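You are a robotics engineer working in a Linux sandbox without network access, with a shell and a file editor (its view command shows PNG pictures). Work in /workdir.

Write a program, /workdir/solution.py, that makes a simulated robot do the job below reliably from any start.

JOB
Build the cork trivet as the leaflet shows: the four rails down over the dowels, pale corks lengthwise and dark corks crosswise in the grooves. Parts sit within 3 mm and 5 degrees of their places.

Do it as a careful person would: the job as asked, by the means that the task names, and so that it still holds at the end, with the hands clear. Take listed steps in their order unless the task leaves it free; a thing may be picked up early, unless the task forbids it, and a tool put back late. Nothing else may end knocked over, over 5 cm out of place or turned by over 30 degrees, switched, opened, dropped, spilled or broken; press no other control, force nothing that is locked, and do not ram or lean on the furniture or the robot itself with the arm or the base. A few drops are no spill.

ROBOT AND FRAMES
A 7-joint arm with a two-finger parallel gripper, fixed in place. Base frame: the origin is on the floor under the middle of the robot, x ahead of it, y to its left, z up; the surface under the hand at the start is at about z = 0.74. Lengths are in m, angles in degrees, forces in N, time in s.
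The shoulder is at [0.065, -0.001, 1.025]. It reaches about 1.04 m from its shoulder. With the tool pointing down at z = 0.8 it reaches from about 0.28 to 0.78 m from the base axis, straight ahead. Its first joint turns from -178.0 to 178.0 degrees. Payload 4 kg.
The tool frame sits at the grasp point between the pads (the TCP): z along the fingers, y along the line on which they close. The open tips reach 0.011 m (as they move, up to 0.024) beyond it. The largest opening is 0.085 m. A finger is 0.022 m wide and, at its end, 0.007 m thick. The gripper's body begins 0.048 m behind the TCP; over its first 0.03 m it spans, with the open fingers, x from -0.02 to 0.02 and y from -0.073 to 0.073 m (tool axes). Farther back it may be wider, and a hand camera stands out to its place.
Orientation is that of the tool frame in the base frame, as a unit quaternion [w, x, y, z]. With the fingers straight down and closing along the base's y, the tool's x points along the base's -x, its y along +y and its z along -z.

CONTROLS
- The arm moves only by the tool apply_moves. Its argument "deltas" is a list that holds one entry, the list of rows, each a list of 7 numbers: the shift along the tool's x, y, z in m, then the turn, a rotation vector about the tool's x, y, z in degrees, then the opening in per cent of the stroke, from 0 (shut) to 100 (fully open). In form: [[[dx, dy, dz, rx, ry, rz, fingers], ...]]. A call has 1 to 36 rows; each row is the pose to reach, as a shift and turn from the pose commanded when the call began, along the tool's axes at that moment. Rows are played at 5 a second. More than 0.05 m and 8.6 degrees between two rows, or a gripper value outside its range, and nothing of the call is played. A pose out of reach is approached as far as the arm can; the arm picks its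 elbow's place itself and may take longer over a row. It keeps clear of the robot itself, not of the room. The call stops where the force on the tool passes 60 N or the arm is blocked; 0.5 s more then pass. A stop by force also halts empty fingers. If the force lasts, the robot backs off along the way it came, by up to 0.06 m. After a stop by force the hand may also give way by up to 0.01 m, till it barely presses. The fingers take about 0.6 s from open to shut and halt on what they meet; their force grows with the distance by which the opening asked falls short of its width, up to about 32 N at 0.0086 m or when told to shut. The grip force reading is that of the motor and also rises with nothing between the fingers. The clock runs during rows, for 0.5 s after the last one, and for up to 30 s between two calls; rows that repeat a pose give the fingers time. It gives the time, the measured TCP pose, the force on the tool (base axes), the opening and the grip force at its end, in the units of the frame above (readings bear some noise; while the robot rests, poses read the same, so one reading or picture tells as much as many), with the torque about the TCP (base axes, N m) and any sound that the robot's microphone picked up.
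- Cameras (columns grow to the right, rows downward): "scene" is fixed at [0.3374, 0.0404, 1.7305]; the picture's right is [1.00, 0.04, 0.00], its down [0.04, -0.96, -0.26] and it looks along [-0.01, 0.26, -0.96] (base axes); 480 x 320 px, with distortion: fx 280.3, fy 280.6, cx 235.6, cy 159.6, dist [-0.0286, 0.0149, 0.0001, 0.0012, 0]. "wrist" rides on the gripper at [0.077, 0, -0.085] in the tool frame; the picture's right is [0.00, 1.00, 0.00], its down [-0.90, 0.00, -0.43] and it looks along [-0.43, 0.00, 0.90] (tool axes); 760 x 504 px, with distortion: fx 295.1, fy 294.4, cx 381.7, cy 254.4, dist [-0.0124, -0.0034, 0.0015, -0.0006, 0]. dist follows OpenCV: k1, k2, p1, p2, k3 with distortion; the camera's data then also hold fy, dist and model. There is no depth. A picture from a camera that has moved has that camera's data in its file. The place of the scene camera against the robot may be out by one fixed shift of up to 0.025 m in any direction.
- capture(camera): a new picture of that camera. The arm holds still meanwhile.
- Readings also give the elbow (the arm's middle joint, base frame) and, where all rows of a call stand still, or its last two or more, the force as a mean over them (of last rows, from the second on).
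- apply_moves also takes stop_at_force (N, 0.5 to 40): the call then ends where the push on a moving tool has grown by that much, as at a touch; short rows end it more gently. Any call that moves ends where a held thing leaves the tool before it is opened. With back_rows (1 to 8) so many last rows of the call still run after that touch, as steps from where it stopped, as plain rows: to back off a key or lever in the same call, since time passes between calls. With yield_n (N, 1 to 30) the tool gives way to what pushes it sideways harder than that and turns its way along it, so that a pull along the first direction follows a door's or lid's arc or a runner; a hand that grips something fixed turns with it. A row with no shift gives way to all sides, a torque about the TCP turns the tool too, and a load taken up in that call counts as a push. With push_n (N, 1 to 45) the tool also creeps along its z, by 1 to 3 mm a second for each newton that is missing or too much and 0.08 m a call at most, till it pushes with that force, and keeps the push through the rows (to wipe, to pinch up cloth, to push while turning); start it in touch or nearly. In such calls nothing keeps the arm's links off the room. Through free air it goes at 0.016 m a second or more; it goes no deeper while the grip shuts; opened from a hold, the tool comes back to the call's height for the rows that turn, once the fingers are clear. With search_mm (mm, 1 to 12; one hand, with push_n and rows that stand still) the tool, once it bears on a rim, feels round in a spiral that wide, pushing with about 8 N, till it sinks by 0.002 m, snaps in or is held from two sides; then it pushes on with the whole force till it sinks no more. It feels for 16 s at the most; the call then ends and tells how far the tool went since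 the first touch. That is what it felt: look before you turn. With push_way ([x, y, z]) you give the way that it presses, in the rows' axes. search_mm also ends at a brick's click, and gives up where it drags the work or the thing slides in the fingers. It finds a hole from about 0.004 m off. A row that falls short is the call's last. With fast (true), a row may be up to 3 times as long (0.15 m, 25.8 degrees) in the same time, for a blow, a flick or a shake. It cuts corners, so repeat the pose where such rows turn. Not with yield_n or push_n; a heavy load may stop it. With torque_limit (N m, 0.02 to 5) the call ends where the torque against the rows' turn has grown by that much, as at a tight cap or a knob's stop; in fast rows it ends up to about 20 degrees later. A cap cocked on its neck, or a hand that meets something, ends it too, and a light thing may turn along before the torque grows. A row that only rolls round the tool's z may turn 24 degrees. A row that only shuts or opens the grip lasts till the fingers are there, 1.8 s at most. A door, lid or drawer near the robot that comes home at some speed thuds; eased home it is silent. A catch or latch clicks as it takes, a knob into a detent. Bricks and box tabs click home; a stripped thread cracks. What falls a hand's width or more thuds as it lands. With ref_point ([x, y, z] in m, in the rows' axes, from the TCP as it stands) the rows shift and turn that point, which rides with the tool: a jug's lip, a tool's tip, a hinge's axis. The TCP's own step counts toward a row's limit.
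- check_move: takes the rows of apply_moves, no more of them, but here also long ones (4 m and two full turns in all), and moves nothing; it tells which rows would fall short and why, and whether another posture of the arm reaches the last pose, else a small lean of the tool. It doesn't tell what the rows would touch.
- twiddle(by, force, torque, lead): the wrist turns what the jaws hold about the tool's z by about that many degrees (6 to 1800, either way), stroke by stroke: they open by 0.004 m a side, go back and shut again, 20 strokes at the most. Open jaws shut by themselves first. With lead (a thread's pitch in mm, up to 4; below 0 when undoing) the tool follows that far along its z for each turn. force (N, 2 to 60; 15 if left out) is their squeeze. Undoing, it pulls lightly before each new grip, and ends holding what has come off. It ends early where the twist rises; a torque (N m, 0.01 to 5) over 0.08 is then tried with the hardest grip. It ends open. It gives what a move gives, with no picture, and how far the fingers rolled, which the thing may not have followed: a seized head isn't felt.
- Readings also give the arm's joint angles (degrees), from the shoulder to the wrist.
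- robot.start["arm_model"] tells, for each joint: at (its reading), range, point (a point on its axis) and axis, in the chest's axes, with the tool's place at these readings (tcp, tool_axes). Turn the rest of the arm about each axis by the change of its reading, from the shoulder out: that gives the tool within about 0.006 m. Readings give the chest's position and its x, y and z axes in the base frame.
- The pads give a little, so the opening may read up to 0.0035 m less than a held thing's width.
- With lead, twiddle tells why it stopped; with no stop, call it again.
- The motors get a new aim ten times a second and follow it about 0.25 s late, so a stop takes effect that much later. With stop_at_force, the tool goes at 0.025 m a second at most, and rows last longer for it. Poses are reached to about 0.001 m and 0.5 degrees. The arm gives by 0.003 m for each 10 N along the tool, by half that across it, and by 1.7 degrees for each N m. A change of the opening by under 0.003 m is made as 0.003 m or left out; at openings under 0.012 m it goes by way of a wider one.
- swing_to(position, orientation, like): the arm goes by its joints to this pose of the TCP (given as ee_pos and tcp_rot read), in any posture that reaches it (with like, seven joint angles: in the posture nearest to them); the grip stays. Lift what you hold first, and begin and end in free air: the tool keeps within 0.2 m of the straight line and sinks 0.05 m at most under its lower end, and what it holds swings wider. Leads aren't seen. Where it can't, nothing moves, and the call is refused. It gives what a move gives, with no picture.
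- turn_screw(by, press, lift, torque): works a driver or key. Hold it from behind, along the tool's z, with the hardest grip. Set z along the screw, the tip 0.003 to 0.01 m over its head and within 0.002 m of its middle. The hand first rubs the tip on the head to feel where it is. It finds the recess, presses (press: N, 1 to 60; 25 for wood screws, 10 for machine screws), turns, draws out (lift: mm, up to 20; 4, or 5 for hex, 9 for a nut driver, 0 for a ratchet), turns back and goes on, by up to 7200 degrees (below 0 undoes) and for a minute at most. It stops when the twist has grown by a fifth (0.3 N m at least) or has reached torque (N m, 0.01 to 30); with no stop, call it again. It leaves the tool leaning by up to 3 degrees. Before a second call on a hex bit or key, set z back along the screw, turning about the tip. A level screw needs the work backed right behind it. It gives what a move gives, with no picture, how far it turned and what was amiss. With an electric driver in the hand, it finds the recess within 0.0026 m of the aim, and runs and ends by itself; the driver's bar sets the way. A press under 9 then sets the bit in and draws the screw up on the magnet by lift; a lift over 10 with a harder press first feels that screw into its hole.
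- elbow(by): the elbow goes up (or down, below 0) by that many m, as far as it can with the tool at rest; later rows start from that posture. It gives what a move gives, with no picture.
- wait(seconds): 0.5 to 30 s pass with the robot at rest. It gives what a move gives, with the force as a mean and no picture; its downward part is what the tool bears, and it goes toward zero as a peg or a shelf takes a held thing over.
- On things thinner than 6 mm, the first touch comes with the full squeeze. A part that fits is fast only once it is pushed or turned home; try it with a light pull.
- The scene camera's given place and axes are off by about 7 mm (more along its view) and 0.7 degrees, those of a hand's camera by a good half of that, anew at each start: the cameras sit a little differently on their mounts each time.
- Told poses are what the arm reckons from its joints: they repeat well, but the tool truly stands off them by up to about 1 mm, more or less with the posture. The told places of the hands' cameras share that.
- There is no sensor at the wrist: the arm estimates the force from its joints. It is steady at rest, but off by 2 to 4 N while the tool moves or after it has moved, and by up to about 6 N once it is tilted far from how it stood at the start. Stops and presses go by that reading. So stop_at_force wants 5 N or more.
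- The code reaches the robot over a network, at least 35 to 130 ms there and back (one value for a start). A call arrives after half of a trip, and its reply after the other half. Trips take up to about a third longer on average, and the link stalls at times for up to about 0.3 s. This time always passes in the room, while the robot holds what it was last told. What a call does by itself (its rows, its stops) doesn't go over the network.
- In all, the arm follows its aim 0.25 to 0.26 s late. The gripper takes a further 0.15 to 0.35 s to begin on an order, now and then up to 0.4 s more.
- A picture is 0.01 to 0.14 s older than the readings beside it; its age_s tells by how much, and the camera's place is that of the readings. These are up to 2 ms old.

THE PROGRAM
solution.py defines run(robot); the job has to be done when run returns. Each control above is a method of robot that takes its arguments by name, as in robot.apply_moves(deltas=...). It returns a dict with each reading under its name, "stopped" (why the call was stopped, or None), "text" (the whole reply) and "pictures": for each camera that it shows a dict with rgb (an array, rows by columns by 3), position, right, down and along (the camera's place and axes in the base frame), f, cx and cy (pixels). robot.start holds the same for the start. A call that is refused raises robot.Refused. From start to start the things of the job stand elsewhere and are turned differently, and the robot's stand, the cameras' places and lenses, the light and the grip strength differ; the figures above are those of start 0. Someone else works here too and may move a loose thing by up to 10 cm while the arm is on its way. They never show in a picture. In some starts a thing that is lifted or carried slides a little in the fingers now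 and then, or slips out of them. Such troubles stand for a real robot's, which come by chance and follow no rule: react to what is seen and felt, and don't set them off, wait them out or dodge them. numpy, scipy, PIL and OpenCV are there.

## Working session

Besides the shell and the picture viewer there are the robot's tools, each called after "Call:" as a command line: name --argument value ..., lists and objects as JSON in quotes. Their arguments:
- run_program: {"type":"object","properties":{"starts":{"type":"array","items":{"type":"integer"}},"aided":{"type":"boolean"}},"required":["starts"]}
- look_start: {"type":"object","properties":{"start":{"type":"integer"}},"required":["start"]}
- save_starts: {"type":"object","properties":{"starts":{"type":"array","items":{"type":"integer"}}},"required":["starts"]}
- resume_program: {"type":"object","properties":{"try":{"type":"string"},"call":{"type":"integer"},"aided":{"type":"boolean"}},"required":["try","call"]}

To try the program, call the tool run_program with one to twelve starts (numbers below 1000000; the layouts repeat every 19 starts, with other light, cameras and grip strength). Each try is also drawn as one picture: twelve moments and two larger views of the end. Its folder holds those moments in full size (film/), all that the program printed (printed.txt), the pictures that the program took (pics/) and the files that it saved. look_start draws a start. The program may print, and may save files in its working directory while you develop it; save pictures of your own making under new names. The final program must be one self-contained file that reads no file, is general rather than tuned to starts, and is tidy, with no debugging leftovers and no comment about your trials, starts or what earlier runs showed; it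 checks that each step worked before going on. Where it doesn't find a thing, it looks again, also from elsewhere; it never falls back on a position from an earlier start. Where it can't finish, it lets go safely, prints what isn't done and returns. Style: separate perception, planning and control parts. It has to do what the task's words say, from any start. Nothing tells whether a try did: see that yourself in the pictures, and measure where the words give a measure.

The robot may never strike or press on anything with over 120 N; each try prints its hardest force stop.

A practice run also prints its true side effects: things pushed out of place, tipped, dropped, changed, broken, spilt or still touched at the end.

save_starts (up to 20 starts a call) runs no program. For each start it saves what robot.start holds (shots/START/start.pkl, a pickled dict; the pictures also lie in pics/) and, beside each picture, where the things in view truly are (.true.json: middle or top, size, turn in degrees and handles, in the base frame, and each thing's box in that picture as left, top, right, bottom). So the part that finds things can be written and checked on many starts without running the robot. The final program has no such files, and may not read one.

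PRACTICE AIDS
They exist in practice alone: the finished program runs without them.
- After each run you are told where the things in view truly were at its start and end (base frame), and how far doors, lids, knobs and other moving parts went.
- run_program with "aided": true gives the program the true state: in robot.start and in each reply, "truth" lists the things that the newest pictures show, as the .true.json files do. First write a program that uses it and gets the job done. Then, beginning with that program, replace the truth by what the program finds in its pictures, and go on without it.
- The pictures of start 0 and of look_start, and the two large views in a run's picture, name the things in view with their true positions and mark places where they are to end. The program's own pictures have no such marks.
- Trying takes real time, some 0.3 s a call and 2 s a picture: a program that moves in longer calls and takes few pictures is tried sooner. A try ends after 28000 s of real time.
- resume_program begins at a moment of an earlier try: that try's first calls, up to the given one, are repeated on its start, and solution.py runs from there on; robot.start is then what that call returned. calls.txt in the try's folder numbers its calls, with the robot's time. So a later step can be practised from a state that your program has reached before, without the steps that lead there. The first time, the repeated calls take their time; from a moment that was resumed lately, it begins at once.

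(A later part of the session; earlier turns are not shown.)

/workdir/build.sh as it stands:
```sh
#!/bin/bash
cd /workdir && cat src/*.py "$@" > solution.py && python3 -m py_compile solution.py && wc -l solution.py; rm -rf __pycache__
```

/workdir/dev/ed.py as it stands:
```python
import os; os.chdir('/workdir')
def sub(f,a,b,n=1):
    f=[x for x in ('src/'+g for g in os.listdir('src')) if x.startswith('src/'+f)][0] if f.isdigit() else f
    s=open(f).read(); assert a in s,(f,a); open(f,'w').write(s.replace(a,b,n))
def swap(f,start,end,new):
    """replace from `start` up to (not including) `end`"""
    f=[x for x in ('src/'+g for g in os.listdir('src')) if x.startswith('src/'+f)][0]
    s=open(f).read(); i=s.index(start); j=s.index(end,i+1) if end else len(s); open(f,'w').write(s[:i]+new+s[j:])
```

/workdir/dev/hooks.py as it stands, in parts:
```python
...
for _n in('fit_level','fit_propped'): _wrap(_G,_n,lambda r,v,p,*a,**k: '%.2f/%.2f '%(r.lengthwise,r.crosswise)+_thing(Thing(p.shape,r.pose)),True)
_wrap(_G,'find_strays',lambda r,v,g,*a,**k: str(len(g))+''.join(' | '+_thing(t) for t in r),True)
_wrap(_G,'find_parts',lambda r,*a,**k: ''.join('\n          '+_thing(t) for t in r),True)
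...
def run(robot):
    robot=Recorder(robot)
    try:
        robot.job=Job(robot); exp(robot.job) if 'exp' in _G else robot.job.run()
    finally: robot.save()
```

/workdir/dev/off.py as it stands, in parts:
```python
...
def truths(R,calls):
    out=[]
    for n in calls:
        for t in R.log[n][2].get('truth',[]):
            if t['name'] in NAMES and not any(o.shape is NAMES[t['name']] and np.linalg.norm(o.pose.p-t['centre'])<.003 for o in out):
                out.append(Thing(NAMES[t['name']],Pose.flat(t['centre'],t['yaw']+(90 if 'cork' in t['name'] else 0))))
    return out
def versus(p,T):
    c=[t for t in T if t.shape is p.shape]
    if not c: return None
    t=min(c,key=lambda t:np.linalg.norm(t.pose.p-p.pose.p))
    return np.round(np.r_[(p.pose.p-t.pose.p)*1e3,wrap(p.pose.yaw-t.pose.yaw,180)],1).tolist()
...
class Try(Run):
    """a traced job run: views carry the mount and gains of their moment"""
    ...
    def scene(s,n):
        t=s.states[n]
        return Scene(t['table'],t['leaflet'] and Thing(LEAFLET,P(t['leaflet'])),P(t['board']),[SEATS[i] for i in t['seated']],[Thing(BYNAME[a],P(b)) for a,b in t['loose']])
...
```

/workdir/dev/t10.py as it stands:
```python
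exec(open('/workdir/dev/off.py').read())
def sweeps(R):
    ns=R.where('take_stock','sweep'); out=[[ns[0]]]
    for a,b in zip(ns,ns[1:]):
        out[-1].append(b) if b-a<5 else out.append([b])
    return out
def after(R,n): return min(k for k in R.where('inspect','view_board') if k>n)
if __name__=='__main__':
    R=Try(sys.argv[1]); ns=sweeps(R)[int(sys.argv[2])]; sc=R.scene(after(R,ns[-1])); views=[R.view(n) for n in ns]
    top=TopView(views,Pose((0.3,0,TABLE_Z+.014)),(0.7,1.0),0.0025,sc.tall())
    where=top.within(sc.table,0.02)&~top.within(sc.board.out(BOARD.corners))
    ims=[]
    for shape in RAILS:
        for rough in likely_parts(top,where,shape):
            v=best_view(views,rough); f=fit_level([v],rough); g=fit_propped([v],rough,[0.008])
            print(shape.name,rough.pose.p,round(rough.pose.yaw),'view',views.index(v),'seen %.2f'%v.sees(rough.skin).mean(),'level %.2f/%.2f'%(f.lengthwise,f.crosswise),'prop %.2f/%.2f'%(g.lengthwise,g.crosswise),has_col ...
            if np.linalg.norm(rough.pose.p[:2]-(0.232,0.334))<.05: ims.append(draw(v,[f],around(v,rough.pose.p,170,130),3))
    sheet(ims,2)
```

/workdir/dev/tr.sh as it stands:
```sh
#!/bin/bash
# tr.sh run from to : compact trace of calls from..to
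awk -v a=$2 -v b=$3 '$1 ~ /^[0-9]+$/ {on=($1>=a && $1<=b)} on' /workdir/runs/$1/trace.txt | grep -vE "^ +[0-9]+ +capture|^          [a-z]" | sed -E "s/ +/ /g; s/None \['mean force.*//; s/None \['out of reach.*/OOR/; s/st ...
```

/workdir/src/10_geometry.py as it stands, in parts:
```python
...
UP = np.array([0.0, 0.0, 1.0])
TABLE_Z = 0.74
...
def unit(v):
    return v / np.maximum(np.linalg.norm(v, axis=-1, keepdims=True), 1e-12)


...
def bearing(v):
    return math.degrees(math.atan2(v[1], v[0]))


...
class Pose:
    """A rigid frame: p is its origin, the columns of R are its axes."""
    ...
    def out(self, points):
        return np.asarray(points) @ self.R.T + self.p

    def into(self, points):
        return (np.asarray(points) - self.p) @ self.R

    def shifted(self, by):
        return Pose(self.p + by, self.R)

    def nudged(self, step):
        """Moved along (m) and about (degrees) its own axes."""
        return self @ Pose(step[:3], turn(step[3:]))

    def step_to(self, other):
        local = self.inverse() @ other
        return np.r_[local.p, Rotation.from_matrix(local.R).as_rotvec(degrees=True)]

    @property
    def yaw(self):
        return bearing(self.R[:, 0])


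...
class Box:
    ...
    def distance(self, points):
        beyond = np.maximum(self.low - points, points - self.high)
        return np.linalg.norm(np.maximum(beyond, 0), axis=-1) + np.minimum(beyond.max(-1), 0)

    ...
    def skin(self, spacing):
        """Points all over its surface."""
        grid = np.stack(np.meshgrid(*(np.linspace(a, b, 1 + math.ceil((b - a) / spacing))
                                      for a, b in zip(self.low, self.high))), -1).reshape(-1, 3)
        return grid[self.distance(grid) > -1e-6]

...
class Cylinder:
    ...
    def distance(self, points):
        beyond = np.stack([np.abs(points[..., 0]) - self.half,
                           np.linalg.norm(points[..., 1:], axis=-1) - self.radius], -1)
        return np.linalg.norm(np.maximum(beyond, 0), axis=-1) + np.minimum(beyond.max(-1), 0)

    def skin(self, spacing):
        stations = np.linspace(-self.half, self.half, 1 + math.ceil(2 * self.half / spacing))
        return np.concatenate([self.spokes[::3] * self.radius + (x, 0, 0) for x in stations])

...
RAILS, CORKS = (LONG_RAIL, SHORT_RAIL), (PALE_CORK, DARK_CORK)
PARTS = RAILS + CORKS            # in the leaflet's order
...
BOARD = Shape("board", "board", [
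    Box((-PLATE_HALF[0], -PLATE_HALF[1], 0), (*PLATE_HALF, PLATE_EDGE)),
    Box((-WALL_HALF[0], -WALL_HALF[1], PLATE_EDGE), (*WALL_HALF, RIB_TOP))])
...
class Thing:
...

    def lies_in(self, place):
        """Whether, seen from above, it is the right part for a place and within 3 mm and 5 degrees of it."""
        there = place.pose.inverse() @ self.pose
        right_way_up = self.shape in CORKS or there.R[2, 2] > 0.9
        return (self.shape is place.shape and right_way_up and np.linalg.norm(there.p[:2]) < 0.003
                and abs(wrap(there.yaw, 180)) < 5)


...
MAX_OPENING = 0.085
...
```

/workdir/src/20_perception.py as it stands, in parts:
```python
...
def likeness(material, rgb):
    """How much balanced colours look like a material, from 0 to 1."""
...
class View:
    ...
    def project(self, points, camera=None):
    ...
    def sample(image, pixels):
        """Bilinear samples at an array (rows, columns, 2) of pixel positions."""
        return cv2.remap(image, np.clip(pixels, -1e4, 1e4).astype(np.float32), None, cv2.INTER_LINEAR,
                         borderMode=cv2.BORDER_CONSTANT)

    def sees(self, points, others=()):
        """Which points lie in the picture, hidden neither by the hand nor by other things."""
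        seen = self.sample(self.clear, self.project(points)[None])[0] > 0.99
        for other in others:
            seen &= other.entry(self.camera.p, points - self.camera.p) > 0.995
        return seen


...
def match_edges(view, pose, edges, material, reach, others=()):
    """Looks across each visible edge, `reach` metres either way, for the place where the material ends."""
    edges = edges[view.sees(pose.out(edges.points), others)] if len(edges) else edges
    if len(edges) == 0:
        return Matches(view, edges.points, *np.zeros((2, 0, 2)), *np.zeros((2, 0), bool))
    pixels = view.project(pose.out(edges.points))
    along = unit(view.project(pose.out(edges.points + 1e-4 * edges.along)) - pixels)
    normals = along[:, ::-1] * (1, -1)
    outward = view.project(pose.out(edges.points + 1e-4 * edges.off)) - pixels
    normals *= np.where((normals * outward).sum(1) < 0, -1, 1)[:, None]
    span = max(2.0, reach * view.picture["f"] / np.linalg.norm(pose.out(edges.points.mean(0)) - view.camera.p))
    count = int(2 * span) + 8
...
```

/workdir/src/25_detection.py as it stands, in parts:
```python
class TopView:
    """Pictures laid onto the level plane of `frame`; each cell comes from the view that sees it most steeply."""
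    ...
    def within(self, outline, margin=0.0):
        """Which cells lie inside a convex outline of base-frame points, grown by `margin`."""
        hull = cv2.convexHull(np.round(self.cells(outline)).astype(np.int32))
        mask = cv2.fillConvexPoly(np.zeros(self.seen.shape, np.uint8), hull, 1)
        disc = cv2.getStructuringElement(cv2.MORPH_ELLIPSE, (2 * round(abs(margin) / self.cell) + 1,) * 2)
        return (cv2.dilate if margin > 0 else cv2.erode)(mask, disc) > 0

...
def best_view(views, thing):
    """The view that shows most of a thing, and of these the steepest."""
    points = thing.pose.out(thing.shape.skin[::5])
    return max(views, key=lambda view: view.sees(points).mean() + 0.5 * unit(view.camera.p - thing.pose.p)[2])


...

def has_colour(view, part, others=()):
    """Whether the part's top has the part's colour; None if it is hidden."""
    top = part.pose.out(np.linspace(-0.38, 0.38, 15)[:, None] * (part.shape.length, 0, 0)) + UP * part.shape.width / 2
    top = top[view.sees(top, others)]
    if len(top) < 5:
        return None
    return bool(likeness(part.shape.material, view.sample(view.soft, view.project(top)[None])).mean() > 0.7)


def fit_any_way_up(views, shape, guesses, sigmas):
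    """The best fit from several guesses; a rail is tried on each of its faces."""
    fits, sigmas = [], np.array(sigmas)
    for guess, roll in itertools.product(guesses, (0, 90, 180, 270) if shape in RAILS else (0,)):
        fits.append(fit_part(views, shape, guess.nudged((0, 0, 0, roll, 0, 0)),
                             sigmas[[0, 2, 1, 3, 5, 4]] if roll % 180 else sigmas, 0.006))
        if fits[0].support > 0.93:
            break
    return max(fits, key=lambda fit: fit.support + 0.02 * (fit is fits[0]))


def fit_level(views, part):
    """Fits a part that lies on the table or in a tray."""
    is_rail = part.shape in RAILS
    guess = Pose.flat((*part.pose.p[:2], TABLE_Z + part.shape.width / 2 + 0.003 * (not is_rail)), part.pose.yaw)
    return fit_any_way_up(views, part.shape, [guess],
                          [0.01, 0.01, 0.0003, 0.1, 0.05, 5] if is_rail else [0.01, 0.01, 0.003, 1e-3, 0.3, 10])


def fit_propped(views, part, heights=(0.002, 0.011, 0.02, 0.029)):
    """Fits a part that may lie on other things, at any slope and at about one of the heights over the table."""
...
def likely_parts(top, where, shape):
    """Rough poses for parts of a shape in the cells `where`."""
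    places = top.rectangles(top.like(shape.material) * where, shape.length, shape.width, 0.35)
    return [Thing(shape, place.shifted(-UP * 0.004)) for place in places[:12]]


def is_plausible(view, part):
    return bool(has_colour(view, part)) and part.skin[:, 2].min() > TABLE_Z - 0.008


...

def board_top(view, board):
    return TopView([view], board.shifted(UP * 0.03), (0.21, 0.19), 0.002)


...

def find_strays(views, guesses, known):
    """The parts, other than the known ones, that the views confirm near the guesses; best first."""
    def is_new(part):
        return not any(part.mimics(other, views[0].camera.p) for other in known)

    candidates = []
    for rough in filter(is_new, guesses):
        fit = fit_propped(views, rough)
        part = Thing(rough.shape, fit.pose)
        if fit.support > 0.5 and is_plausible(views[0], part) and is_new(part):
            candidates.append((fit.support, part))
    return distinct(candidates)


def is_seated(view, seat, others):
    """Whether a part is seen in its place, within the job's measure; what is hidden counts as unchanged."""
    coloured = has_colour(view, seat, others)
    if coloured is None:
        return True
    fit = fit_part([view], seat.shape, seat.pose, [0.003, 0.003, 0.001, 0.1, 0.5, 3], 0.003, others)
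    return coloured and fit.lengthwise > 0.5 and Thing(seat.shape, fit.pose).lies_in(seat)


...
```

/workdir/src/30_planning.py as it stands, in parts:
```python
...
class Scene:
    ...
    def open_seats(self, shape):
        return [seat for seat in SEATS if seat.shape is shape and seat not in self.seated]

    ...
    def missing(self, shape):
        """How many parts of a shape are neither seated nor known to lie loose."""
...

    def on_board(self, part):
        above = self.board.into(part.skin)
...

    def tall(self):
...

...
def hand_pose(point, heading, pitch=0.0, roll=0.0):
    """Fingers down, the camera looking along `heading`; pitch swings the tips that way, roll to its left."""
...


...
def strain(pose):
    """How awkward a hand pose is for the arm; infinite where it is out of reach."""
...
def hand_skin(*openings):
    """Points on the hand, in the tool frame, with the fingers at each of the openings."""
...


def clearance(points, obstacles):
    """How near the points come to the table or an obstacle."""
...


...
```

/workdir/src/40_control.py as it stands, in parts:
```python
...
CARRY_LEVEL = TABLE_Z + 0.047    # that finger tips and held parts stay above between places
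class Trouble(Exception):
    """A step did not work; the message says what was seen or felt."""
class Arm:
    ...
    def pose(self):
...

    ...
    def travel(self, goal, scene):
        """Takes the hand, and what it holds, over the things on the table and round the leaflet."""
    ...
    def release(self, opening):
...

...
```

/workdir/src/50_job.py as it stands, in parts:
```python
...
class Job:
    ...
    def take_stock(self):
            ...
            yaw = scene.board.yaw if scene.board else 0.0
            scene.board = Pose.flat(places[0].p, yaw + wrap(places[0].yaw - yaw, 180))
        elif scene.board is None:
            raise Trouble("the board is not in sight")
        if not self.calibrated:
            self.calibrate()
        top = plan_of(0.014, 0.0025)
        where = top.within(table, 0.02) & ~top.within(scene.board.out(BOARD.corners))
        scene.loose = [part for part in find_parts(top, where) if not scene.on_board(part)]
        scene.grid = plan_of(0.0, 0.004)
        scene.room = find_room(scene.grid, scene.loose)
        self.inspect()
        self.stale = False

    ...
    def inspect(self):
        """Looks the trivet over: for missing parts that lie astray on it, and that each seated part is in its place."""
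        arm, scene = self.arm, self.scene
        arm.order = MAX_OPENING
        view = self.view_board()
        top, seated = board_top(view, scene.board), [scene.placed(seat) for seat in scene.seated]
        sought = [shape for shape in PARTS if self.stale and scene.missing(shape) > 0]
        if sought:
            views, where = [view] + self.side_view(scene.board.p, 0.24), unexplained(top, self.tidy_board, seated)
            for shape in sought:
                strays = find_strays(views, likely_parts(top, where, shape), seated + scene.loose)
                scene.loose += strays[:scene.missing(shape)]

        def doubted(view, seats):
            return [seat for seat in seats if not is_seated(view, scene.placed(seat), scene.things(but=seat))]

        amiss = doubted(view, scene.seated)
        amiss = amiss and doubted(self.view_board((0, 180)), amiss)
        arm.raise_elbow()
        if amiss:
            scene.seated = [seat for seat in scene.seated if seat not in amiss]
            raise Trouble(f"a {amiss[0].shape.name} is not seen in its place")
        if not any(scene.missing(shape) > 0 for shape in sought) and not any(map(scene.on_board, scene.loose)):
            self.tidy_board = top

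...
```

View /workdir/v/a.png

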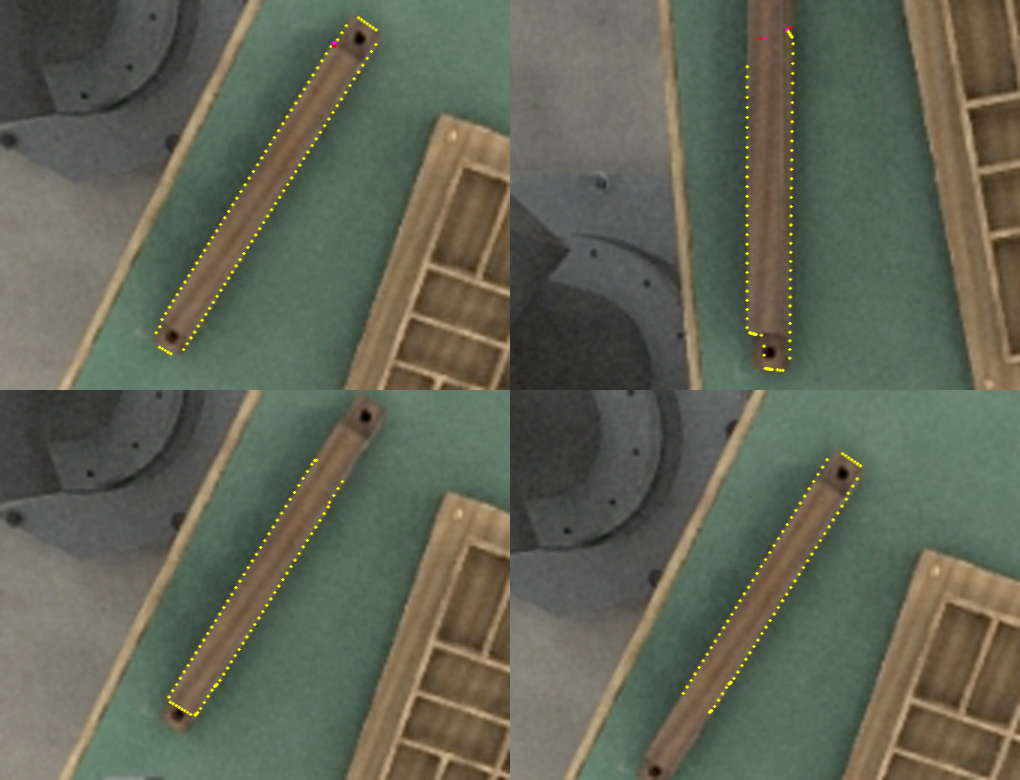

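```bash
cd /workdir && cat > /tmp/e3.py <<'EOF'
exec(open('/workdir/dev/ed.py').read())
swap('10','    @property\n    def core(self):','    def lies_in(self, place):','''    def on_axis(self, stations):
        return self.pose.out(np.asarray(stations)[:, None] * (1, 0, 0))

    def is_explained(self, others, eye):
        """Whether much of it lies in other parts or, seen from `eye`, right along them: then it is none of its own."""
        core = self.on_axis(np.linspace(-0.5, 0.5, 11) * self.shape.length)
        covered = np.zeros(len(core), bool)
        for other in others:
            covered |= other.distance(core) < 0.003
            if abs(self.pose.R[:, 0] @ other.pose.R[:, 0]) > 0.97:
                seen = other.pose.into(eye + (core - eye) * (other.pose.p[2] - eye[2]) / (core - eye)[:, 2:])
                covered |= (np.abs(seen[:, :2]) < (other.shape.length / 2, other.shape.width / 3)).all(1)
        return covered.mean() > 0.4

''')
sub('20','''    edges = edges[view.sees(pose.out(edges.points), others)] if len(edges) else edges
''','''    if len(edges):
        end_on = np.abs((unit(edges.points - pose.into(view.camera.p)) * edges.along).sum(1)) > 0.9
        edges = edges[view.sees(pose.out(edges.points), others) & ~end_on]
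''')
swap('25','def has_colour(','def fit_any_way_up(','''def colour_along(view, part, stations, others=()):
    """How much the line of a part's top has the part's colour, at those of the stations that are in sight."""
    top = part.on_axis(stations) + UP * part.shape.width / 2
    return likeness(part.shape.material, view.sample(view.soft, view.project(top)[None]))[0, view.sees(top, others)]


def has_colour(view, part, others=()):
    """Whether the part's top has the part's colour; None if it is hidden."""
    colour = colour_along(view, part, np.linspace(-0.38, 0.38, 15) * part.shape.length, others)
    return bool(colour.mean() > 0.7) if len(colour) >= 5 else None


def runs_on(view, part):
    """How much the part's colour goes on beyond one of its ends, from 0 to 1."""
    beyond = part.shape.length / 2 + np.linspace(0.005, 0.014, 4)
    return max(colour_along(view, part, end * beyond).sum() / len(beyond) for end in (-1, 1))


''')
swap('25','def is_plausible(','def board_top(','''def credible(sightings, known=()):
    """Of (view, shape, fit) triples, the parts that are well confirmed and not explained by others; best first."""
    candidates, parts = [], []
    for view, shape, fit in sightings:
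        part = Thing(shape, fit.pose)
        if fit.support > 0.5 and has_colour(view, part) and part.skin[:, 2].min() > TABLE_Z - 0.008:
            candidates.append((fit.support + 0.5 * fit.lengthwise - 0.5 * runs_on(view, part), part, view))
    for _, part, view in sorted(candidates, key=lambda candidate: -candidate[0]):
        if not part.is_explained([*known, *parts], view.camera.p):
            parts.append(part)
    return parts


def find_parts(top, where):
    """The parts that lie in the cells `where`, best first."""
    sightings = []
    for rough in [part for shape in PARTS for part in likely_parts(top, where, shape)]:
        view = best_view(top.views, rough)
        fit = fit_level([view], rough)
        if fit.support < 0.5:
            fit = fit_propped([view], rough, [0.008])
        sightings.append((view, rough.shape, fit))
    return credible(sightings)


''')
swap('25','def find_strays(','def is_seated(','''def find_strays(views, top, where, shape, known):
    """The parts of a shape, other than the known ones, that lie any way in the cells `where`; best first."""
    return credible([(views[0], shape, fit_propped(views, rough)) for rough in likely_parts(top, where, shape)], known)


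''')
sub('50','find_strays(views, likely_parts(top, where, shape), seated + scene.loose)','find_strays(views, top, where, shape, seated + scene.loose)')
sub('50','''        scene.loose = [part for part in find_parts(top, where) if not scene.on_board(part)]
''','''        scene.loose = []
        for part in find_parts(top, where):
            if scene.missing(part.shape) > 0 and not scene.on_board(part):
                scene.loose.append(part)
''')
sub('dev/hooks.py',"lambda r,v,g,*a,**k: str(len(g))+''","lambda r,v,t,w,s,*a,**k: s.name+''")
EOF
python3 /tmp/e3.py && cat > dev/t11.py <<'EOF'
exec(open('/workdir/dev/t10.py').read().split("if __name__")[0])
import time
for d in sys.argv[1:]:
    R=Try(d)
    for k,ns in enumerate(sweeps(R)[:5]):
        try: n=after(R,ns[-1])
        except ValueError: continue
        sc=R.scene(n); views=[R.view(i) for i in ns]; t=time.time()
        top=TopView(views,Pose((0.3,0,TABLE_Z+.014)),(0.7,1.0),0.0025,sc.tall())
        where=top.within(sc.table,0.02)&~top.within(sc.board.out(BOARD.corners))
        ps=[p for p in find_parts(top,where) if not sc.on_board(p)]; T=truths(R,[*ns,ns[-1]+1]); 
        bad=[(p.shape.name,p.pose.p.round(3).tolist(),e) for p in ps if (e:=versus(p,T)) is None or np.abs(e[:2]).max()>5 or abs(e[3])>6]
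        print(d,k,[sum(p.shape is s for p in ps)-len(sc.open_seats(s)) for s in PARTS],'bad',bad,'%.0fs'%(time.time()-t))
EOF
(python3 dev/t11.py 012_start1 010_start0 009_start0 > /tmp/a.txt 2>&1 & python3 dev/t11.py 011_start1 011_start2 011_start3 011_start8 > /tmp/b.txt 2>&1; wait); cat /tmp/a.txt /tmp/b.txt | cut -c1-260;  python3 dev/t10.py 012_start1 0 | head -20
```

```text
012_start1 0 [0, 0, 0, 0] bad [('short rail', [0.483, 0.152, 0.748], [71.4, -473.5, 0.0, -18.1])] 7s
012_start1 1 [0, 0, 0, 0] bad [('short rail', [0.483, 0.152, 0.748], [70.9, -473.7, -0.0, -18.2])] 8s
012_start1 2 [0, 0, 0, 0] bad [('short rail', [0.483, 0.153, 0.748], [71.3, -472.9, -0.0, -18.1]), ('dark cork', [0.719, 0.267, 0.755], [3.4, 7.4, -1.3, -0.7])] 7s
012_start1 3 [0, 0, 0, 0] bad [('short rail', [0.483, 0.153, 0.748], [71.0, -473.4, 0.0, -18.1])] 7s
012_start1 4 [0, 0, 0, 0] bad [('short rail', [0.483, 0.152, 0.748], [70.8, -473.7, -0.0, -18.2])] 7s
010_start0 0 [0, 0, 0, 0] bad [] 7s
009_start0 0 [0, 0, 0, 0] bad [] 7s
009_start0 1 [-1, 0, 0, 0] bad [] 8s
009_start0 2 [0, 0, 0, 0] bad [] 7s
011_start1 0 [0, 0, 0, 0] bad [('short rail', [0.483, 0.152, 0.748], [71.5, -473.6, 0.0, -18.1])] 7s
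011_start1 1 [0, -1, 0, 0] bad [('short rail', [0.483, 0.152, 0.748], [217.8, -338.0, -12.0, 73.7])] 7s
011_start1 2 [0, 0, 0, -1] bad [('short rail', [0.139, 0.47, 0.748], [-126.0, -21.2, -8.0, 60.4]), ('dark cork', [0.714, 0.261, 0.757], [-2.1, 1.1, 0.6, -7.6]), ('short rail', [0.641, 0.262, 0.762], [375.6, -228.9, 6.1, -7.2])] 5s
011_start1 3 [0, -1, 0, 0] bad [] 6s
011_start1 4 [0, -1, 0, 0] bad [] 6s
011_start2 0 [0, 0, 0, 0] bad [('short rail', [0.466, -0.317, 0.748], [4.2, -319.1, 0.0, 4.2])] 7s
011_start3 0 [0, 0, 0, 0] bad [] 7s
011_start8 0 [0, 0, 0, 0] bad [('short rail', [0.66, 0.347, 0.748], [329.4, -202.1, -0.0, 70.0])] 7s
011_start8 1 [0, 0, 0, 0] bad [('short rail', [0.66, 0.346, 0.748], [328.7, -202.7, 0.0, 70.2])] 7s
long rail [0.232 0.332 0.75 ] 132 view 1 seen 1.00 level 0.97/0.65 prop 0.98/0.71 True
long rail [0.482 0.347 0.75 ] 61 view 2 seen 1.00 level 0.95/0.81 prop 0.91/0.67 True
long rail [0.417 0.62  0.75 ] 147 view 2 seen 0.68 level 0.44/0.00 prop 0.43/0.00 True
long rail [0.39  0.637 0.75 ] 147 view 1 seen 0.61 level 0.38/0.00 prop 0.36/0.00 False
long rail [0.492 0.14  0.75 ] 127 view 3 seen 1.00 level 0.72/0.19 prop 0.71/0.19 True
long rail [0.485 0.15  0.75 ] 127 view 3 seen 1.00 level 0.77/0.00 prop 0.74/0.00 True
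long rail [0.477 0.16  0.75 ] 127 view 3 seen 1.00 level 0.72/0.19 prop 0.70/0.19 True
long rail [0.5  0.13 0.75] 127 view 3 seen 1.00 level 0.73/0.38 prop 0.71/0.38 True
long rail [0.47 0.17 0.75] 127 view 3 seen 1.00 level 0.69/0.25 prop 0.68/0.25 True
long rail [0.632 0.252 0.75 ] 51 view 3 seen 1.00 level 0.26/0.25 prop 0.28/0.25 False
long rail [0.645 0.267 0.75 ] 51 view 3 seen 1.00 level 0.30/0.00 prop 0.30/0.00 True
long rail [0.655 0.28  0.75 ] 51 view 3 seen 1.00 level 0.26/0.25 prop 0.28/0.25 False
short rail [0.41  0.625 0.75 ] 147 view 2 seen 0.69 level 0.69/0.79 prop 0.65/0.85 True
short rail [0.247 0.315 0.75 ] 133 view 2 seen 1.00 level 0.87/0.50 prop 0.90/0.50 True
short rail [0.237 0.327 0.75 ] 133 view 1 seen 1.00 level 1.00/0.50 prop 1.00/0.67 True
short rail [0.215 0.352 0.75 ] 133 view 1 seen 1.00 level 0.93/0.50 prop 0.92/0.67 True
short rail [0.492 0.365 0.75 ] 63 view 2 seen 1.00 level 1.00/0.44 prop 0.98/0.50 True
short rail [0.47  0.325 0.75 ] 63 view 2 seen 1.00 level 0.94/0.44 prop 0.92/0.44 True
short rail [0.482 0.152 0.75 ] 126 view 3 seen 1.00 level 0.98/0.75 prop 0.98/0.75 True
short rail [0.645 0.265 0.75 ] 49 view 3 seen 1.00 level 0.21/0.50 prop 0.38/0.58 True
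```

```bash
cd /workdir && python3 - <<'EOF'
exec(open('/workdir/dev/ed.py').read())
sub('25',"if fit.support > 0.5 and has_colour(view, part) and","if min(fit.support, fit.lengthwise) > 0.5 and has_colour(view, part) and")
sub('25',"        if fit.support < 0.5:\n            fit = fit_propped([view], rough, [0.008])","        if min(fit.support, fit.lengthwise) <= 0.5:\n            fit = fit_propped([view], rough, [0.008])")
EOF
sed -i 's/(0.232,0.334))<.05/eval(sys.argv[3]))<.07/' dev/t10.py; python3 dev/t10.py 009_start0 1 "(0.25,0.35)" | grep -v 'level 0.[0-3]'
```

```text
long rail [0.23 0.28 0.75] 147 view 1 seen 1.00 level 0.67/0.71 prop 0.68/0.90 True
long rail [0.26  0.365 0.75 ] 142 view 1 seen 1.00 level 0.88/0.80 prop 0.90/0.50 True
long rail [0.435 0.31  0.75 ] 46 view 2 seen 1.00 level 0.43/0.08 prop 0.67/0.19 True
long rail [0.31  0.587 0.75 ] 61 view 1 seen 1.00 level 0.45/0.00 prop 0.76/0.00 True
long rail [0.297 0.565 0.75 ] 61 view 1 seen 1.00 level 0.48/0.44 prop 0.76/0.44 True
long rail [0.32  0.605 0.75 ] 61 view 1 seen 1.00 level 0.43/0.38 prop 0.72/0.44 True
long rail [0.315 0.322 0.75 ] 142 view 1 seen 1.00 level 0.56/0.45 prop 0.60/0.50 False
short rail [0.237 0.275 0.75 ] 147 view 1 seen 1.00 level 0.60/0.28 prop 0.60/0.50 True
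short rail [0.207 0.295 0.75 ] 147 view 1 seen 1.00 level 0.57/0.47 prop 0.64/0.67 True
short rail [0.307 0.582 0.75 ] 63 view 1 seen 1.00 level 0.58/0.81 prop 0.98/0.81 True
short rail [0.28 0.35 0.75] 140 view 1 seen 1.00 level 0.83/0.00 prop 0.85/0.50 True
short rail [0.257 0.367 0.75 ] 140 view 1 seen 1.00 level 0.83/0.25 prop 0.89/0.31 True
short rail [0.427 0.302 0.75 ] 42 view 2 seen 1.00 level 0.67/0.81 prop 0.91/0.88 True
short rail [0.337 0.305 0.75 ] 140 view 1 seen 1.00 level 0.45/0.48 prop 0.45/0.53 False
```

View /workdir/v/a.png

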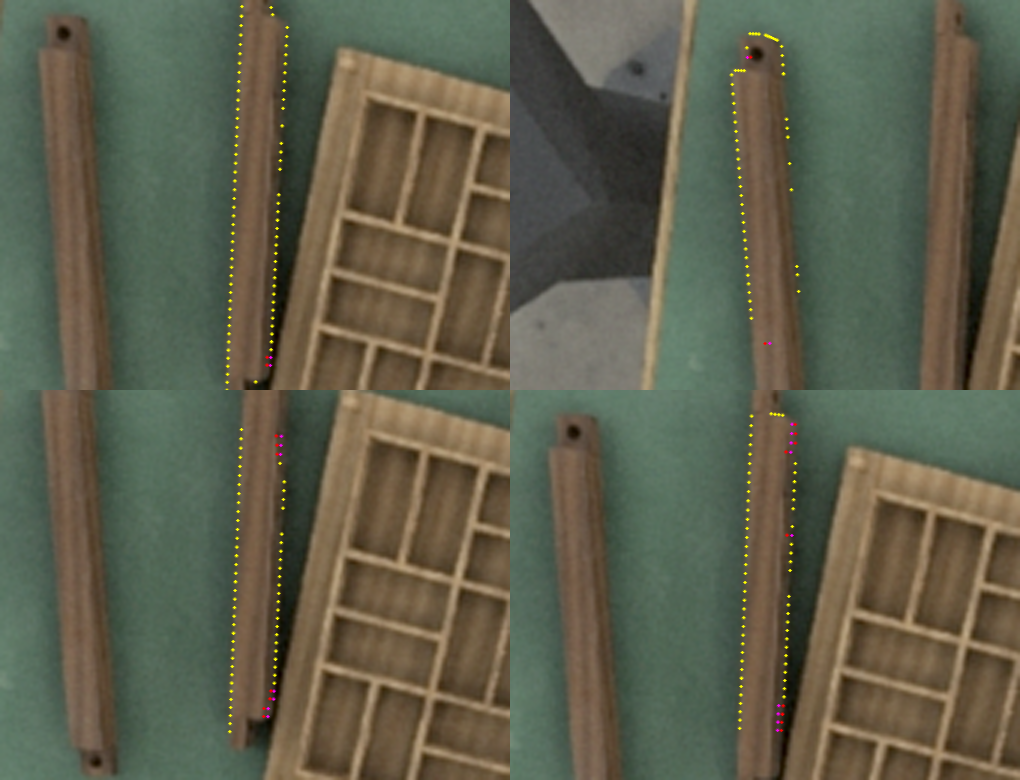

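```bash
cd /workdir && cat > dev/exp_drop.py <<'EOF'


def exp(job):
    rng=np.random.default_rng(int(job.arm.robot.start['pictures']['wrist']['rgb'].sum())+SALT)
    orig=Job.assemble; tried=set()
    def assemble(self):
        arm,scene=self.arm,self.scene; k=len(scene.seated)
        if k not in tried and rng.random()<(P_RAIL if k<4 else P_CORK):
            tried.add(k)
            for _ in range(50):
                over=rng.random()<P_BOARD
                p=scene.board.out((rng.uniform(-.12,.12),rng.uniform(-.09,.09),0)) if over else arm.pose.p+np.r_[rng.normal(0,.02,2),0]
                tilt=rng.normal(0,5 if arm.grasp.shape in RAILS else 12),rng.normal(0,15)
                hand=hand_pose((*p[:2],0),bearing(-arm.pose.R[:,0])+rng.uniform(-1,1)*(90 if over else 15),*tilt)
                skin=np.concatenate([hand_skin(arm.grasp.width),arm.grasp.hold.out(arm.grasp.shape.skin)])
                hand=hand.shifted(UP*(CARRY_LEVEL-hand.out(skin)[:,2].min()))
                if strain(hand)<3 and clearance(hand.out(skin),scene.tall())>.02: break
            arm.travel(hand,scene); name=arm.grasp.shape.name
            arm.release(MAX_OPENING)
            raise Trouble(f'PROVOKED at {k} call {arm.robot.n}: {name} '+('over board %s'%(scene.board.into(p)[:2]*1e3).round() if over else 'at pick'))
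        tried.add(k)
        return orig(self)
    Job.assemble=assemble
    job.run()
SALT,P_RAIL,P_CORK,P_BOARD=0,.6,.35,.7
EOF
./build.sh dev/hooks.py dev/exp_drop.py
```

```text
1761 solution.py
```

Call:
run_program --starts '[2,3]' --aided true

```text
start 2: the program ran to its end; ended at 817 s after 420 calls; force stops 0; side effects: none; picture: runs/013_start2/film.png
truly, at the start (base frame, m): trivet board middle [0.424, -0.135, 0.752], turned -81.0 degrees; pale trivet cork middle [0.373, 0.208, 0.756], turned 7.0 degrees; pale trivet cork middle [0.429, 0.218, 0.756], turned 10.0 degrees; pale trivet cork middle [0.486, 0.228, 0.756], turned 13.0 degrees; pale trivet cork middle [0.388, 0.125, 0.756], turned 7.0 degrees; pale trivet cork middle [0.444, 0.134, 0.756], turned 10.0 degrees; pale trivet cork middle [0.5, 0.144, 0.756], turned 13.0 degrees; dark trivet cork middle [0.373, -0.445, 0.756], turned 97.0 degrees; dark trivet cork middle [0.382, -0.501, 0.756], turned 100.0 degrees; dark trivet cork middle [0.392, -0.557, 0.756], turned 103.0 degrees; dark trivet cork middle [0.456, -0.431, 0.756], turned 97.0 degrees; dark trivet cork middle [0.466, -0.487, 0.756], turned 100.0 degrees; dark trivet cork middle [0.476, -0.543, 0.756], turned 103.0 degrees; long frame rail middle [0.278, -0.245, 0.748], turned 76.0 degrees; long frame rail middle [0.244, 0.038, 0.748], turned 103.0 degrees; short frame rail middle [0.462, 0.002, 0.748], turned -1.0 degrees
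truly, at the end (base frame, m): trivet board middle [0.424, -0.136, 0.752], turned -81.0 degrees; pale trivet cork middle [0.373, 0.208, 0.756], turned 7.0 degrees; pale trivet cork middle [0.429, 0.218, 0.756], turned 10.0 degrees; pale trivet cork middle [0.486, 0.228, 0.756], turned 13.0 degrees; pale trivet cork middle [0.388, 0.125, 0.756], turned 7.0 degrees; pale trivet cork middle [0.444, 0.134, 0.756], turned 10.0 degrees; pale trivet cork middle [0.5, 0.144, 0.756], turned 13.0 degrees; dark trivet cork middle [0.373, -0.445, 0.756], turned 97.0 degrees; dark trivet cork middle [0.382, -0.501, 0.756], turned 100.0 degrees; dark trivet cork middle [0.392, -0.557, 0.756], turned 103.0 degrees; dark trivet cork middle [0.456, -0.431, 0.756], turned 97.0 degrees; dark trivet cork middle [0.466, -0.487, 0.756], turned 100.0 degrees; dark trivet cork middle [0.476, -0.543, 0.756], turned 103.0 degrees; long frame rail middle [0.489, -0.126, 0.756], turned 99.0 degrees; long frame rail middle [0.359, -0.145, 0.756], turned 98.0 degrees; short frame rail middle [0.438, -0.228, 0.756], turned 9.0 degrees
Trouble: PROVOKED at 0 call 45: long rail at pick.
Trouble: PROVOKED at 1 call 101: long rail over board [111.  14.].
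Trouble: PROVOKED at 2 call 161: short rail at pick.
Trouble: the short rail is not where it was seen.
Trouble: the short rail is not where it was seen.
Trouble: the short rail is not where it was seen.
Trouble: the short rail is not where it was seen.
Trouble: the fingers did not close on the short rail as planned.
Trouble: the short rail is not where it was seen.
Not done: 1 x short rail, 6 x pale cork, 6 x dark cork.

start 3: the program ran to its end; ended at 656 s after 336 calls; force stops 0; side effects: none; picture: runs/013_start3/film.png
truly, at the start (base frame, m): trivet board middle [0.431, -0.015, 0.752], turned -97.0 degrees; pale trivet cork middle [0.368, 0.338, 0.756], turned -6.0 degrees; pale trivet cork middle [0.425, 0.335, 0.756], turned -3.0 degrees; pale trivet cork middle [0.482, 0.332, 0.756], turned 0.0 degrees; pale trivet cork middle [0.364, 0.253, 0.756], turned -6.0 degrees; pale trivet cork middle [0.421, 0.25, 0.756], turned -3.0 degrees; pale trivet cork middle [0.478, 0.247, 0.756], turned 0.0 degrees; dark trivet cork middle [0.373, -0.269, 0.756], turned 60.0 degrees; dark trivet cork middle [0.347, -0.319, 0.756], turned 63.0 degrees; dark trivet cork middle [0.321, -0.37, 0.756], turned 66.0 degrees; dark trivet cork middle [0.449, -0.308, 0.756], turned 60.0 degrees; dark trivet cork middle [0.423, -0.358, 0.756], turned 63.0 degrees; dark trivet cork middle [0.397, -0.409, 0.756], turned 66.0 degrees; long frame rail middle [0.243, -0.006, 0.748], turned -80.0 degrees; long frame rail middle [0.305, 0.013, 0.748], turned -84.0 degrees; short frame rail middle [0.441, 0.135, 0.748], turned 6.0 degrees
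truly, at the end (base frame, m): trivet board middle [0.433, -0.096, 0.752], turned -96.0 degrees; pale trivet cork middle [0.368, 0.338, 0.756], turned -6.0 degrees; pale trivet cork middle [0.425, 0.335, 0.756], turned -3.0 degrees; pale trivet cork middle [0.482, 0.332, 0.756], turned 0.0 degrees; pale trivet cork middle [0.364, 0.253, 0.756], turned -6.0 degrees; pale trivet cork middle [0.421, 0.25, 0.756], turned -3.0 degrees; pale trivet cork middle [0.478, 0.247, 0.756], turned 0.0 degrees; dark trivet cork middle [0.373, -0.269, 0.756], turned 60.0 degrees; dark trivet cork middle [0.347, -0.319, 0.756], turned 63.0 degrees; dark trivet cork middle [0.321, -0.37, 0.756], turned 66.0 degrees; dark trivet cork middle [0.449, -0.308, 0.756], turned 60.0 degrees; dark trivet cork middle [0.423, -0.358, 0.756], turned 63.0 degrees; dark trivet cork middle [0.397, -0.409, 0.756], turned 66.0 degrees; long frame rail middle [0.499, -0.103, 0.756], turned -96.0 degrees; long frame rail middle [0.347, 0.454, 0.748], turned 37.0 degrees; short frame rail middle [0.441, 0.135, 0.748], turned 6.0 degrees
Trouble: the views of the board do not agree.
Trouble: PROVOKED at 0 call 81: long rail over board [-43.  90.].
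Trouble: the long rail is not where it was seen.
Trouble: the long rail is not where it was seen.
Trouble: the long rail is not where it was seen.
Trouble: the long rail is not where it was seen.
Trouble: the long rail is not where it was seen.
Trouble: the long rail is not where it was seen.
Not done: 1 x long rail, 2 x short rail, 6 x pale cork, 6 x dark cork.
```

```bash
cd /workdir && dev/tr.sh 013_start2 160 420 | grep -E 'choose_part|fit_level|fit_propped|find_strays|plan_rest|!! (fetch|set_down|assemble|take_stock)|> set_down|> assemble|plan_grasp' | cut -c1-150
```

```text
 180 choose_part short rail [0.4501,-0.2431,0.748] 7 up[-0.0,-0.0,-1.0] 
 180 plan_grasp ([0.4445,-0.2438,0.775],'lean',[0.0,0.0,-0.0],'tw 40',0.026,False,float64(52.0)) 
 182 fit_level 0.98/0.96 short rail [0.4507,-0.2453,0.7479] 7 up[0.0,0.0,-1.0] 
 182 plan_grasp ([0.4451,-0.246,0.7748],'lean',[-0.0,-0.0,0.0],'tw 40',0.034,False,float64(-52.0)) 
 187 > set_down
 187 plan_rest ([0.3004,-0.2917,0.7738],'lean',[-7.0,52.0,0.0],'tw -54') 
 191 choose_part short rail [0.2881,-0.2987,0.748] -83 up[-0.0,0.0,1.0] 
 191 plan_grasp ([0.2874,-0.2931,0.773],'lean',[0.0,-0.0,0.0],'tw -30',0.034,True,float64(0.0)) 
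 193 fit_level 0.00/0.00 short rail [0.2881,-0.2987,0.748] -83 up[0.0,0.0,1.0] 
 195 fit_level 0.06/0.07 short rail [0.2898,-0.2998,0.748] -79 up[0.0,0.0,-1.0] 
 195 fit_propped 0.31/0.26 short rail [0.2821,-0.3111,0.7692] -84 up[0.05,0.26,-0.97] 
 195 !! fetch the short rail is not where it was seen
 212 choose_part short rail [0.254,0.3194,0.748] 89 up[0.0,0.0,1.0] 
 212 plan_grasp ([0.2539,0.3137,0.7729],'lean',[0.0,0.0,-0.0],'tw 31',0.034,True,float64(0.0)) 
 214 fit_level 0.97/0.61 short rail [0.255,0.3192,0.7479] 89 up[0.0,-0.0,1.0] 
 216 fit_level 0.98/0.80 short rail [0.255,0.3192,0.7476] 89 up[0.0,0.0,1.0] 
 216 fit_propped 0.99/0.96 short rail [0.2546,0.3191,0.7469] 89 up[0.01,0.05,1.0] 
 216 plan_grasp ([0.2558,0.3133,0.7718],'lean',[0.0,3.0,-0.0],'tw 33',0.034,True,float64(0.0)) 
 221 > assemble
 234 choose_part short rail [0.2719,-0.3003,0.748] 95 up[-0.0,-0.0,-1.0] 
 234 plan_grasp ([0.2714,-0.2947,0.7749],'lean',[-0.0,0.0,0.0],'tw -31',0.034,False,float64(52.0)) 
 236 fit_level 0.96/0.96 short rail [0.2717,-0.3013,0.7479] 95 up[-0.0,-0.0,-1.0] 
 236 plan_grasp ([0.2713,-0.2957,0.7748],'lean',[-0.0,0.0,0.0],'tw -31',0.034,False,float64(52.0)) 
 241 > set_down
 241 plan_rest ([0.2807,-0.2926,0.7738],'lean',[-4.0,52.0,0.0],'tw -55') 
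 245 choose_part short rail [0.2682,-0.2997,0.748] 95 up[0.0,0.0,1.0] 
 245 plan_grasp ([0.2677,-0.2941,0.773],'lean',[0.0,-0.0,0.0],'tw -30',0.034,True,float64(0.0)) 
 247 fit_level 0.06/0.17 short rail [0.2656,-0.2988,0.748] 94 up[-0.0,-1.0,0.0] 
 249 fit_level 0.09/0.18 short rail [0.2643,-0.2989,0.748] 95 up[-0.0,-1.0,0.0] 
 249 fit_propped 0.36/0.31 short rail [0.2634,-0.3066,0.7636] 96 up[-0.05,-0.2,-0.98] 
 249 !! fetch the short rail is not where it was seen
 266 choose_part short rail [0.256,-0.2991,0.748] 95 up[-0.0,-0.0,-1.0] 
 266 plan_grasp ([0.2555,-0.2935,0.775],'lean',[-0.0,0.0,0.0],'tw -29',0.034,False,float64(52.0)) 
 268 fit_level 0.96/0.84 short rail [0.2562,-0.2998,0.7479] 95 up[-0.0,-0.0,-1.0] 
 268 plan_grasp ([0.2557,-0.2942,0.7749],'lean',[-0.0,0.0,0.0],'tw -29',0.034,False,float64(52.0)) 
 273 > set_down
 273 plan_rest ([0.3007,-0.2925,0.7738],'lean',[-5.0,52.0,0.0],'tw -56') 
 277 choose_part short rail [0.2881,-0.2999,0.748] 95 up[0.0,0.0,1.0] 
 277 plan_grasp ([0.2894,-0.3142,0.773],'lean',[0.0,-0.0,0.0],'tw -31',0.034,True,float64(0.0)) 
 279 fit_level 0.01/0.09 short rail [0.2881,-0.2999,0.748] 95 up[0.0,0.0,-1.0] 
 281 fit_level 0.02/0.28 short rail [0.2928,-0.3054,0.748] 98 up[-0.0,-1.0,-0.0] 
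 281 fit_propped 0.39/0.27 short rail [0.2818,-0.3114,0.7659] 92 up[-0.03,0.97,-0.23] 
 281 !! fetch the short rail is not where it was seen
 300 choose_part short rail [0.2731,-0.3005,0.748] 91 up[-0.0,1.0,-0.0] 
 300 plan_grasp ([0.2734,-0.3148,0.7749],'lean',[-0.0,0.0,0.0],'tw -33',0.034,False,float64(-52.0)) 
 302 fit_level 0.98/0.50 short rail [0.2736,-0.3003,0.748] 91 up[-0.0,-0.0,-1.0] 
 304 fit_level 0.98/0.75 short rail [0.2735,-0.3015,0.7479] 91 up[-0.0,-0.0,-1.0] 
 304 fit_propped 0.99/0.80 short rail [0.2733,-0.301,0.7475] 91 up[-0.01,-0.04,-1.0] 
 304 plan_grasp ([0.2749,-0.315,0.7746],'lean',[-1.0,3.0,0.0],'tw -35',0.034,False,float64(52.0)) 
 309 > set_down
 309 plan_rest ([0.2816,-0.3139,0.7738],'lean',[-1.0,52.0,0.0],'tw -55') 
 313 choose_part short rail [0.2683,-0.2992,0.748] 91 up[0.0,0.0,1.0] 
 313 plan_grasp ([0.2686,-0.3135,0.773],'lean',[0.0,-0.0,0.0],'tw -32',0.034,True,float64(0.0)) 
 315 fit_level 0.00/0.00 short rail [0.2683,-0.2992,0.748] 91 up[0.0,0.0,1.0] 
 317 fit_level 0.07/0.02 short rail [0.265,-0.2996,0.748] 92 up[0.0,0.0,1.0] 
 317 fit_propped 0.32/0.25 short rail [0.2647,-0.3163,0.7804] 94 up[-0.04,0.94,-0.33] 
 317 !! fetch the short rail is not where it was seen
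 335 choose_part short rail [0.2499,-0.3032,0.748] 93 up[0.0,0.0,1.0] 
 335 plan_grasp ([0.2496,-0.2975,0.773],'lean',[-0.0,0.0,0.0],'tw -30',0.034,True,float64(0.0)) 
 337 fit_level 0.99/1.00 short rail [0.2494,-0.2985,0.748] 93 up[-0.0,-0.0,-1.0] 
 337 plan_grasp ([0.2491,-0.2928,0.7749],'lean',[-0.0,0.0,0.0],'tw -30',0.034,False,float64(52.0)) 
 342 > set_down
 342 plan_rest ([0.281,-0.2934,0.7738],'lean',[-2.0,52.0,0.0],'tw -56') 
 346 choose_part short rail [0.2683,-0.2999,0.748] 93 up[0.0,0.0,1.0] 
 346 plan_grasp ([0.2681,-0.2942,0.773],'lean',[0.0,-0.0,0.0],'tw -33',0.034,True,float64(0.0)) 
 348 fit_level 0.00/0.00 short rail [0.2683,-0.2999,0.748] 93 up[0.0,0.0,1.0] 
 350 fit_level 0.11/0.12 short rail [0.2673,-0.3013,0.748] 89 up[-0.0,-0.0,-1.0] 
 350 fit_propped 0.85/0.30 short rail [0.2562,-0.3023,0.7481] 89 up[-0.01,1.0,-0.06] 
 350 plan_grasp ([0.258,-0.2713,0.7746],'lean',[-1.0,3.0,0.0],'tw -39',0.034,False,float64(-52.0)) 
 355 !! fetch the fingers did not close on the short rail as planned
 373 choose_part short rail [0.2573,-0.3005,0.748] 90 up[-0.0,-0.0,-1.0] 
 373 plan_grasp ([0.257,-0.3449,0.775],'lean',[-0.0,0.0,0.0],'tw -30',0.034,False,float64(52.0)) 
 375 fit_level 0.99/0.73 short rail [0.2575,-0.3015,0.748] 90 up[-0.0,-0.0,-1.0] 
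 375 plan_grasp ([0.2571,-0.3459,0.775],'lean',[-0.0,0.0,0.0],'tw -30',0.034,False,float64(52.0)) 
 380 > set_down
 380 plan_rest ([0.2812,-0.3443,0.7738],'lean',[0.0,52.0,-0.0],'tw -53') 
 384 choose_part short rail [0.2679,-0.2998,0.748] 90 up[0.0,0.0,1.0] 
 384 plan_grasp ([0.2679,-0.2942,0.773],'lean',[0.0,-0.0,0.0],'tw -35',0.034,True,float64(0.0)) 
 386 fit_level 0.00/0.00 short rail [0.2679,-0.2998,0.748] 90 up[0.0,0.0,1.0] 
 388 fit_level 0.06/0.08 short rail [0.2637,-0.2998,0.748] 90 up[-0.0,-0.0,-1.0] 
 388 fit_propped 0.28/0.23 short rail [0.2654,-0.318,0.781] 93 up[-0.05,-0.33,-0.94] 
 388 !! fetch the short rail is not where it was seen
 408 choose_part short rail [0.2505,-0.2995,0.748] 92 up[-0.0,-0.0,-1.0] 
 408 plan_grasp ([0.2504,-0.2939,0.7749],'lean',[-0.0,0.0,0.0],'tw -31',0.034,False,float64(52.0)) 
 410 fit_level 0.97/0.76 short rail [0.2508,-0.3004,0.7479] 92 up[-0.0,0.0,-1.0] 
 410 plan_grasp ([0.2506,-0.2947,0.7749],'lean',[-0.0,-0.0,0.0],'tw -31',0.034,False,float64(-52.0)) 
 415 > set_down
 415 plan_rest ([0.3249,-0.316,0.7738],'lean',[46.0,-25.0,0.0],'tw 46') 
```

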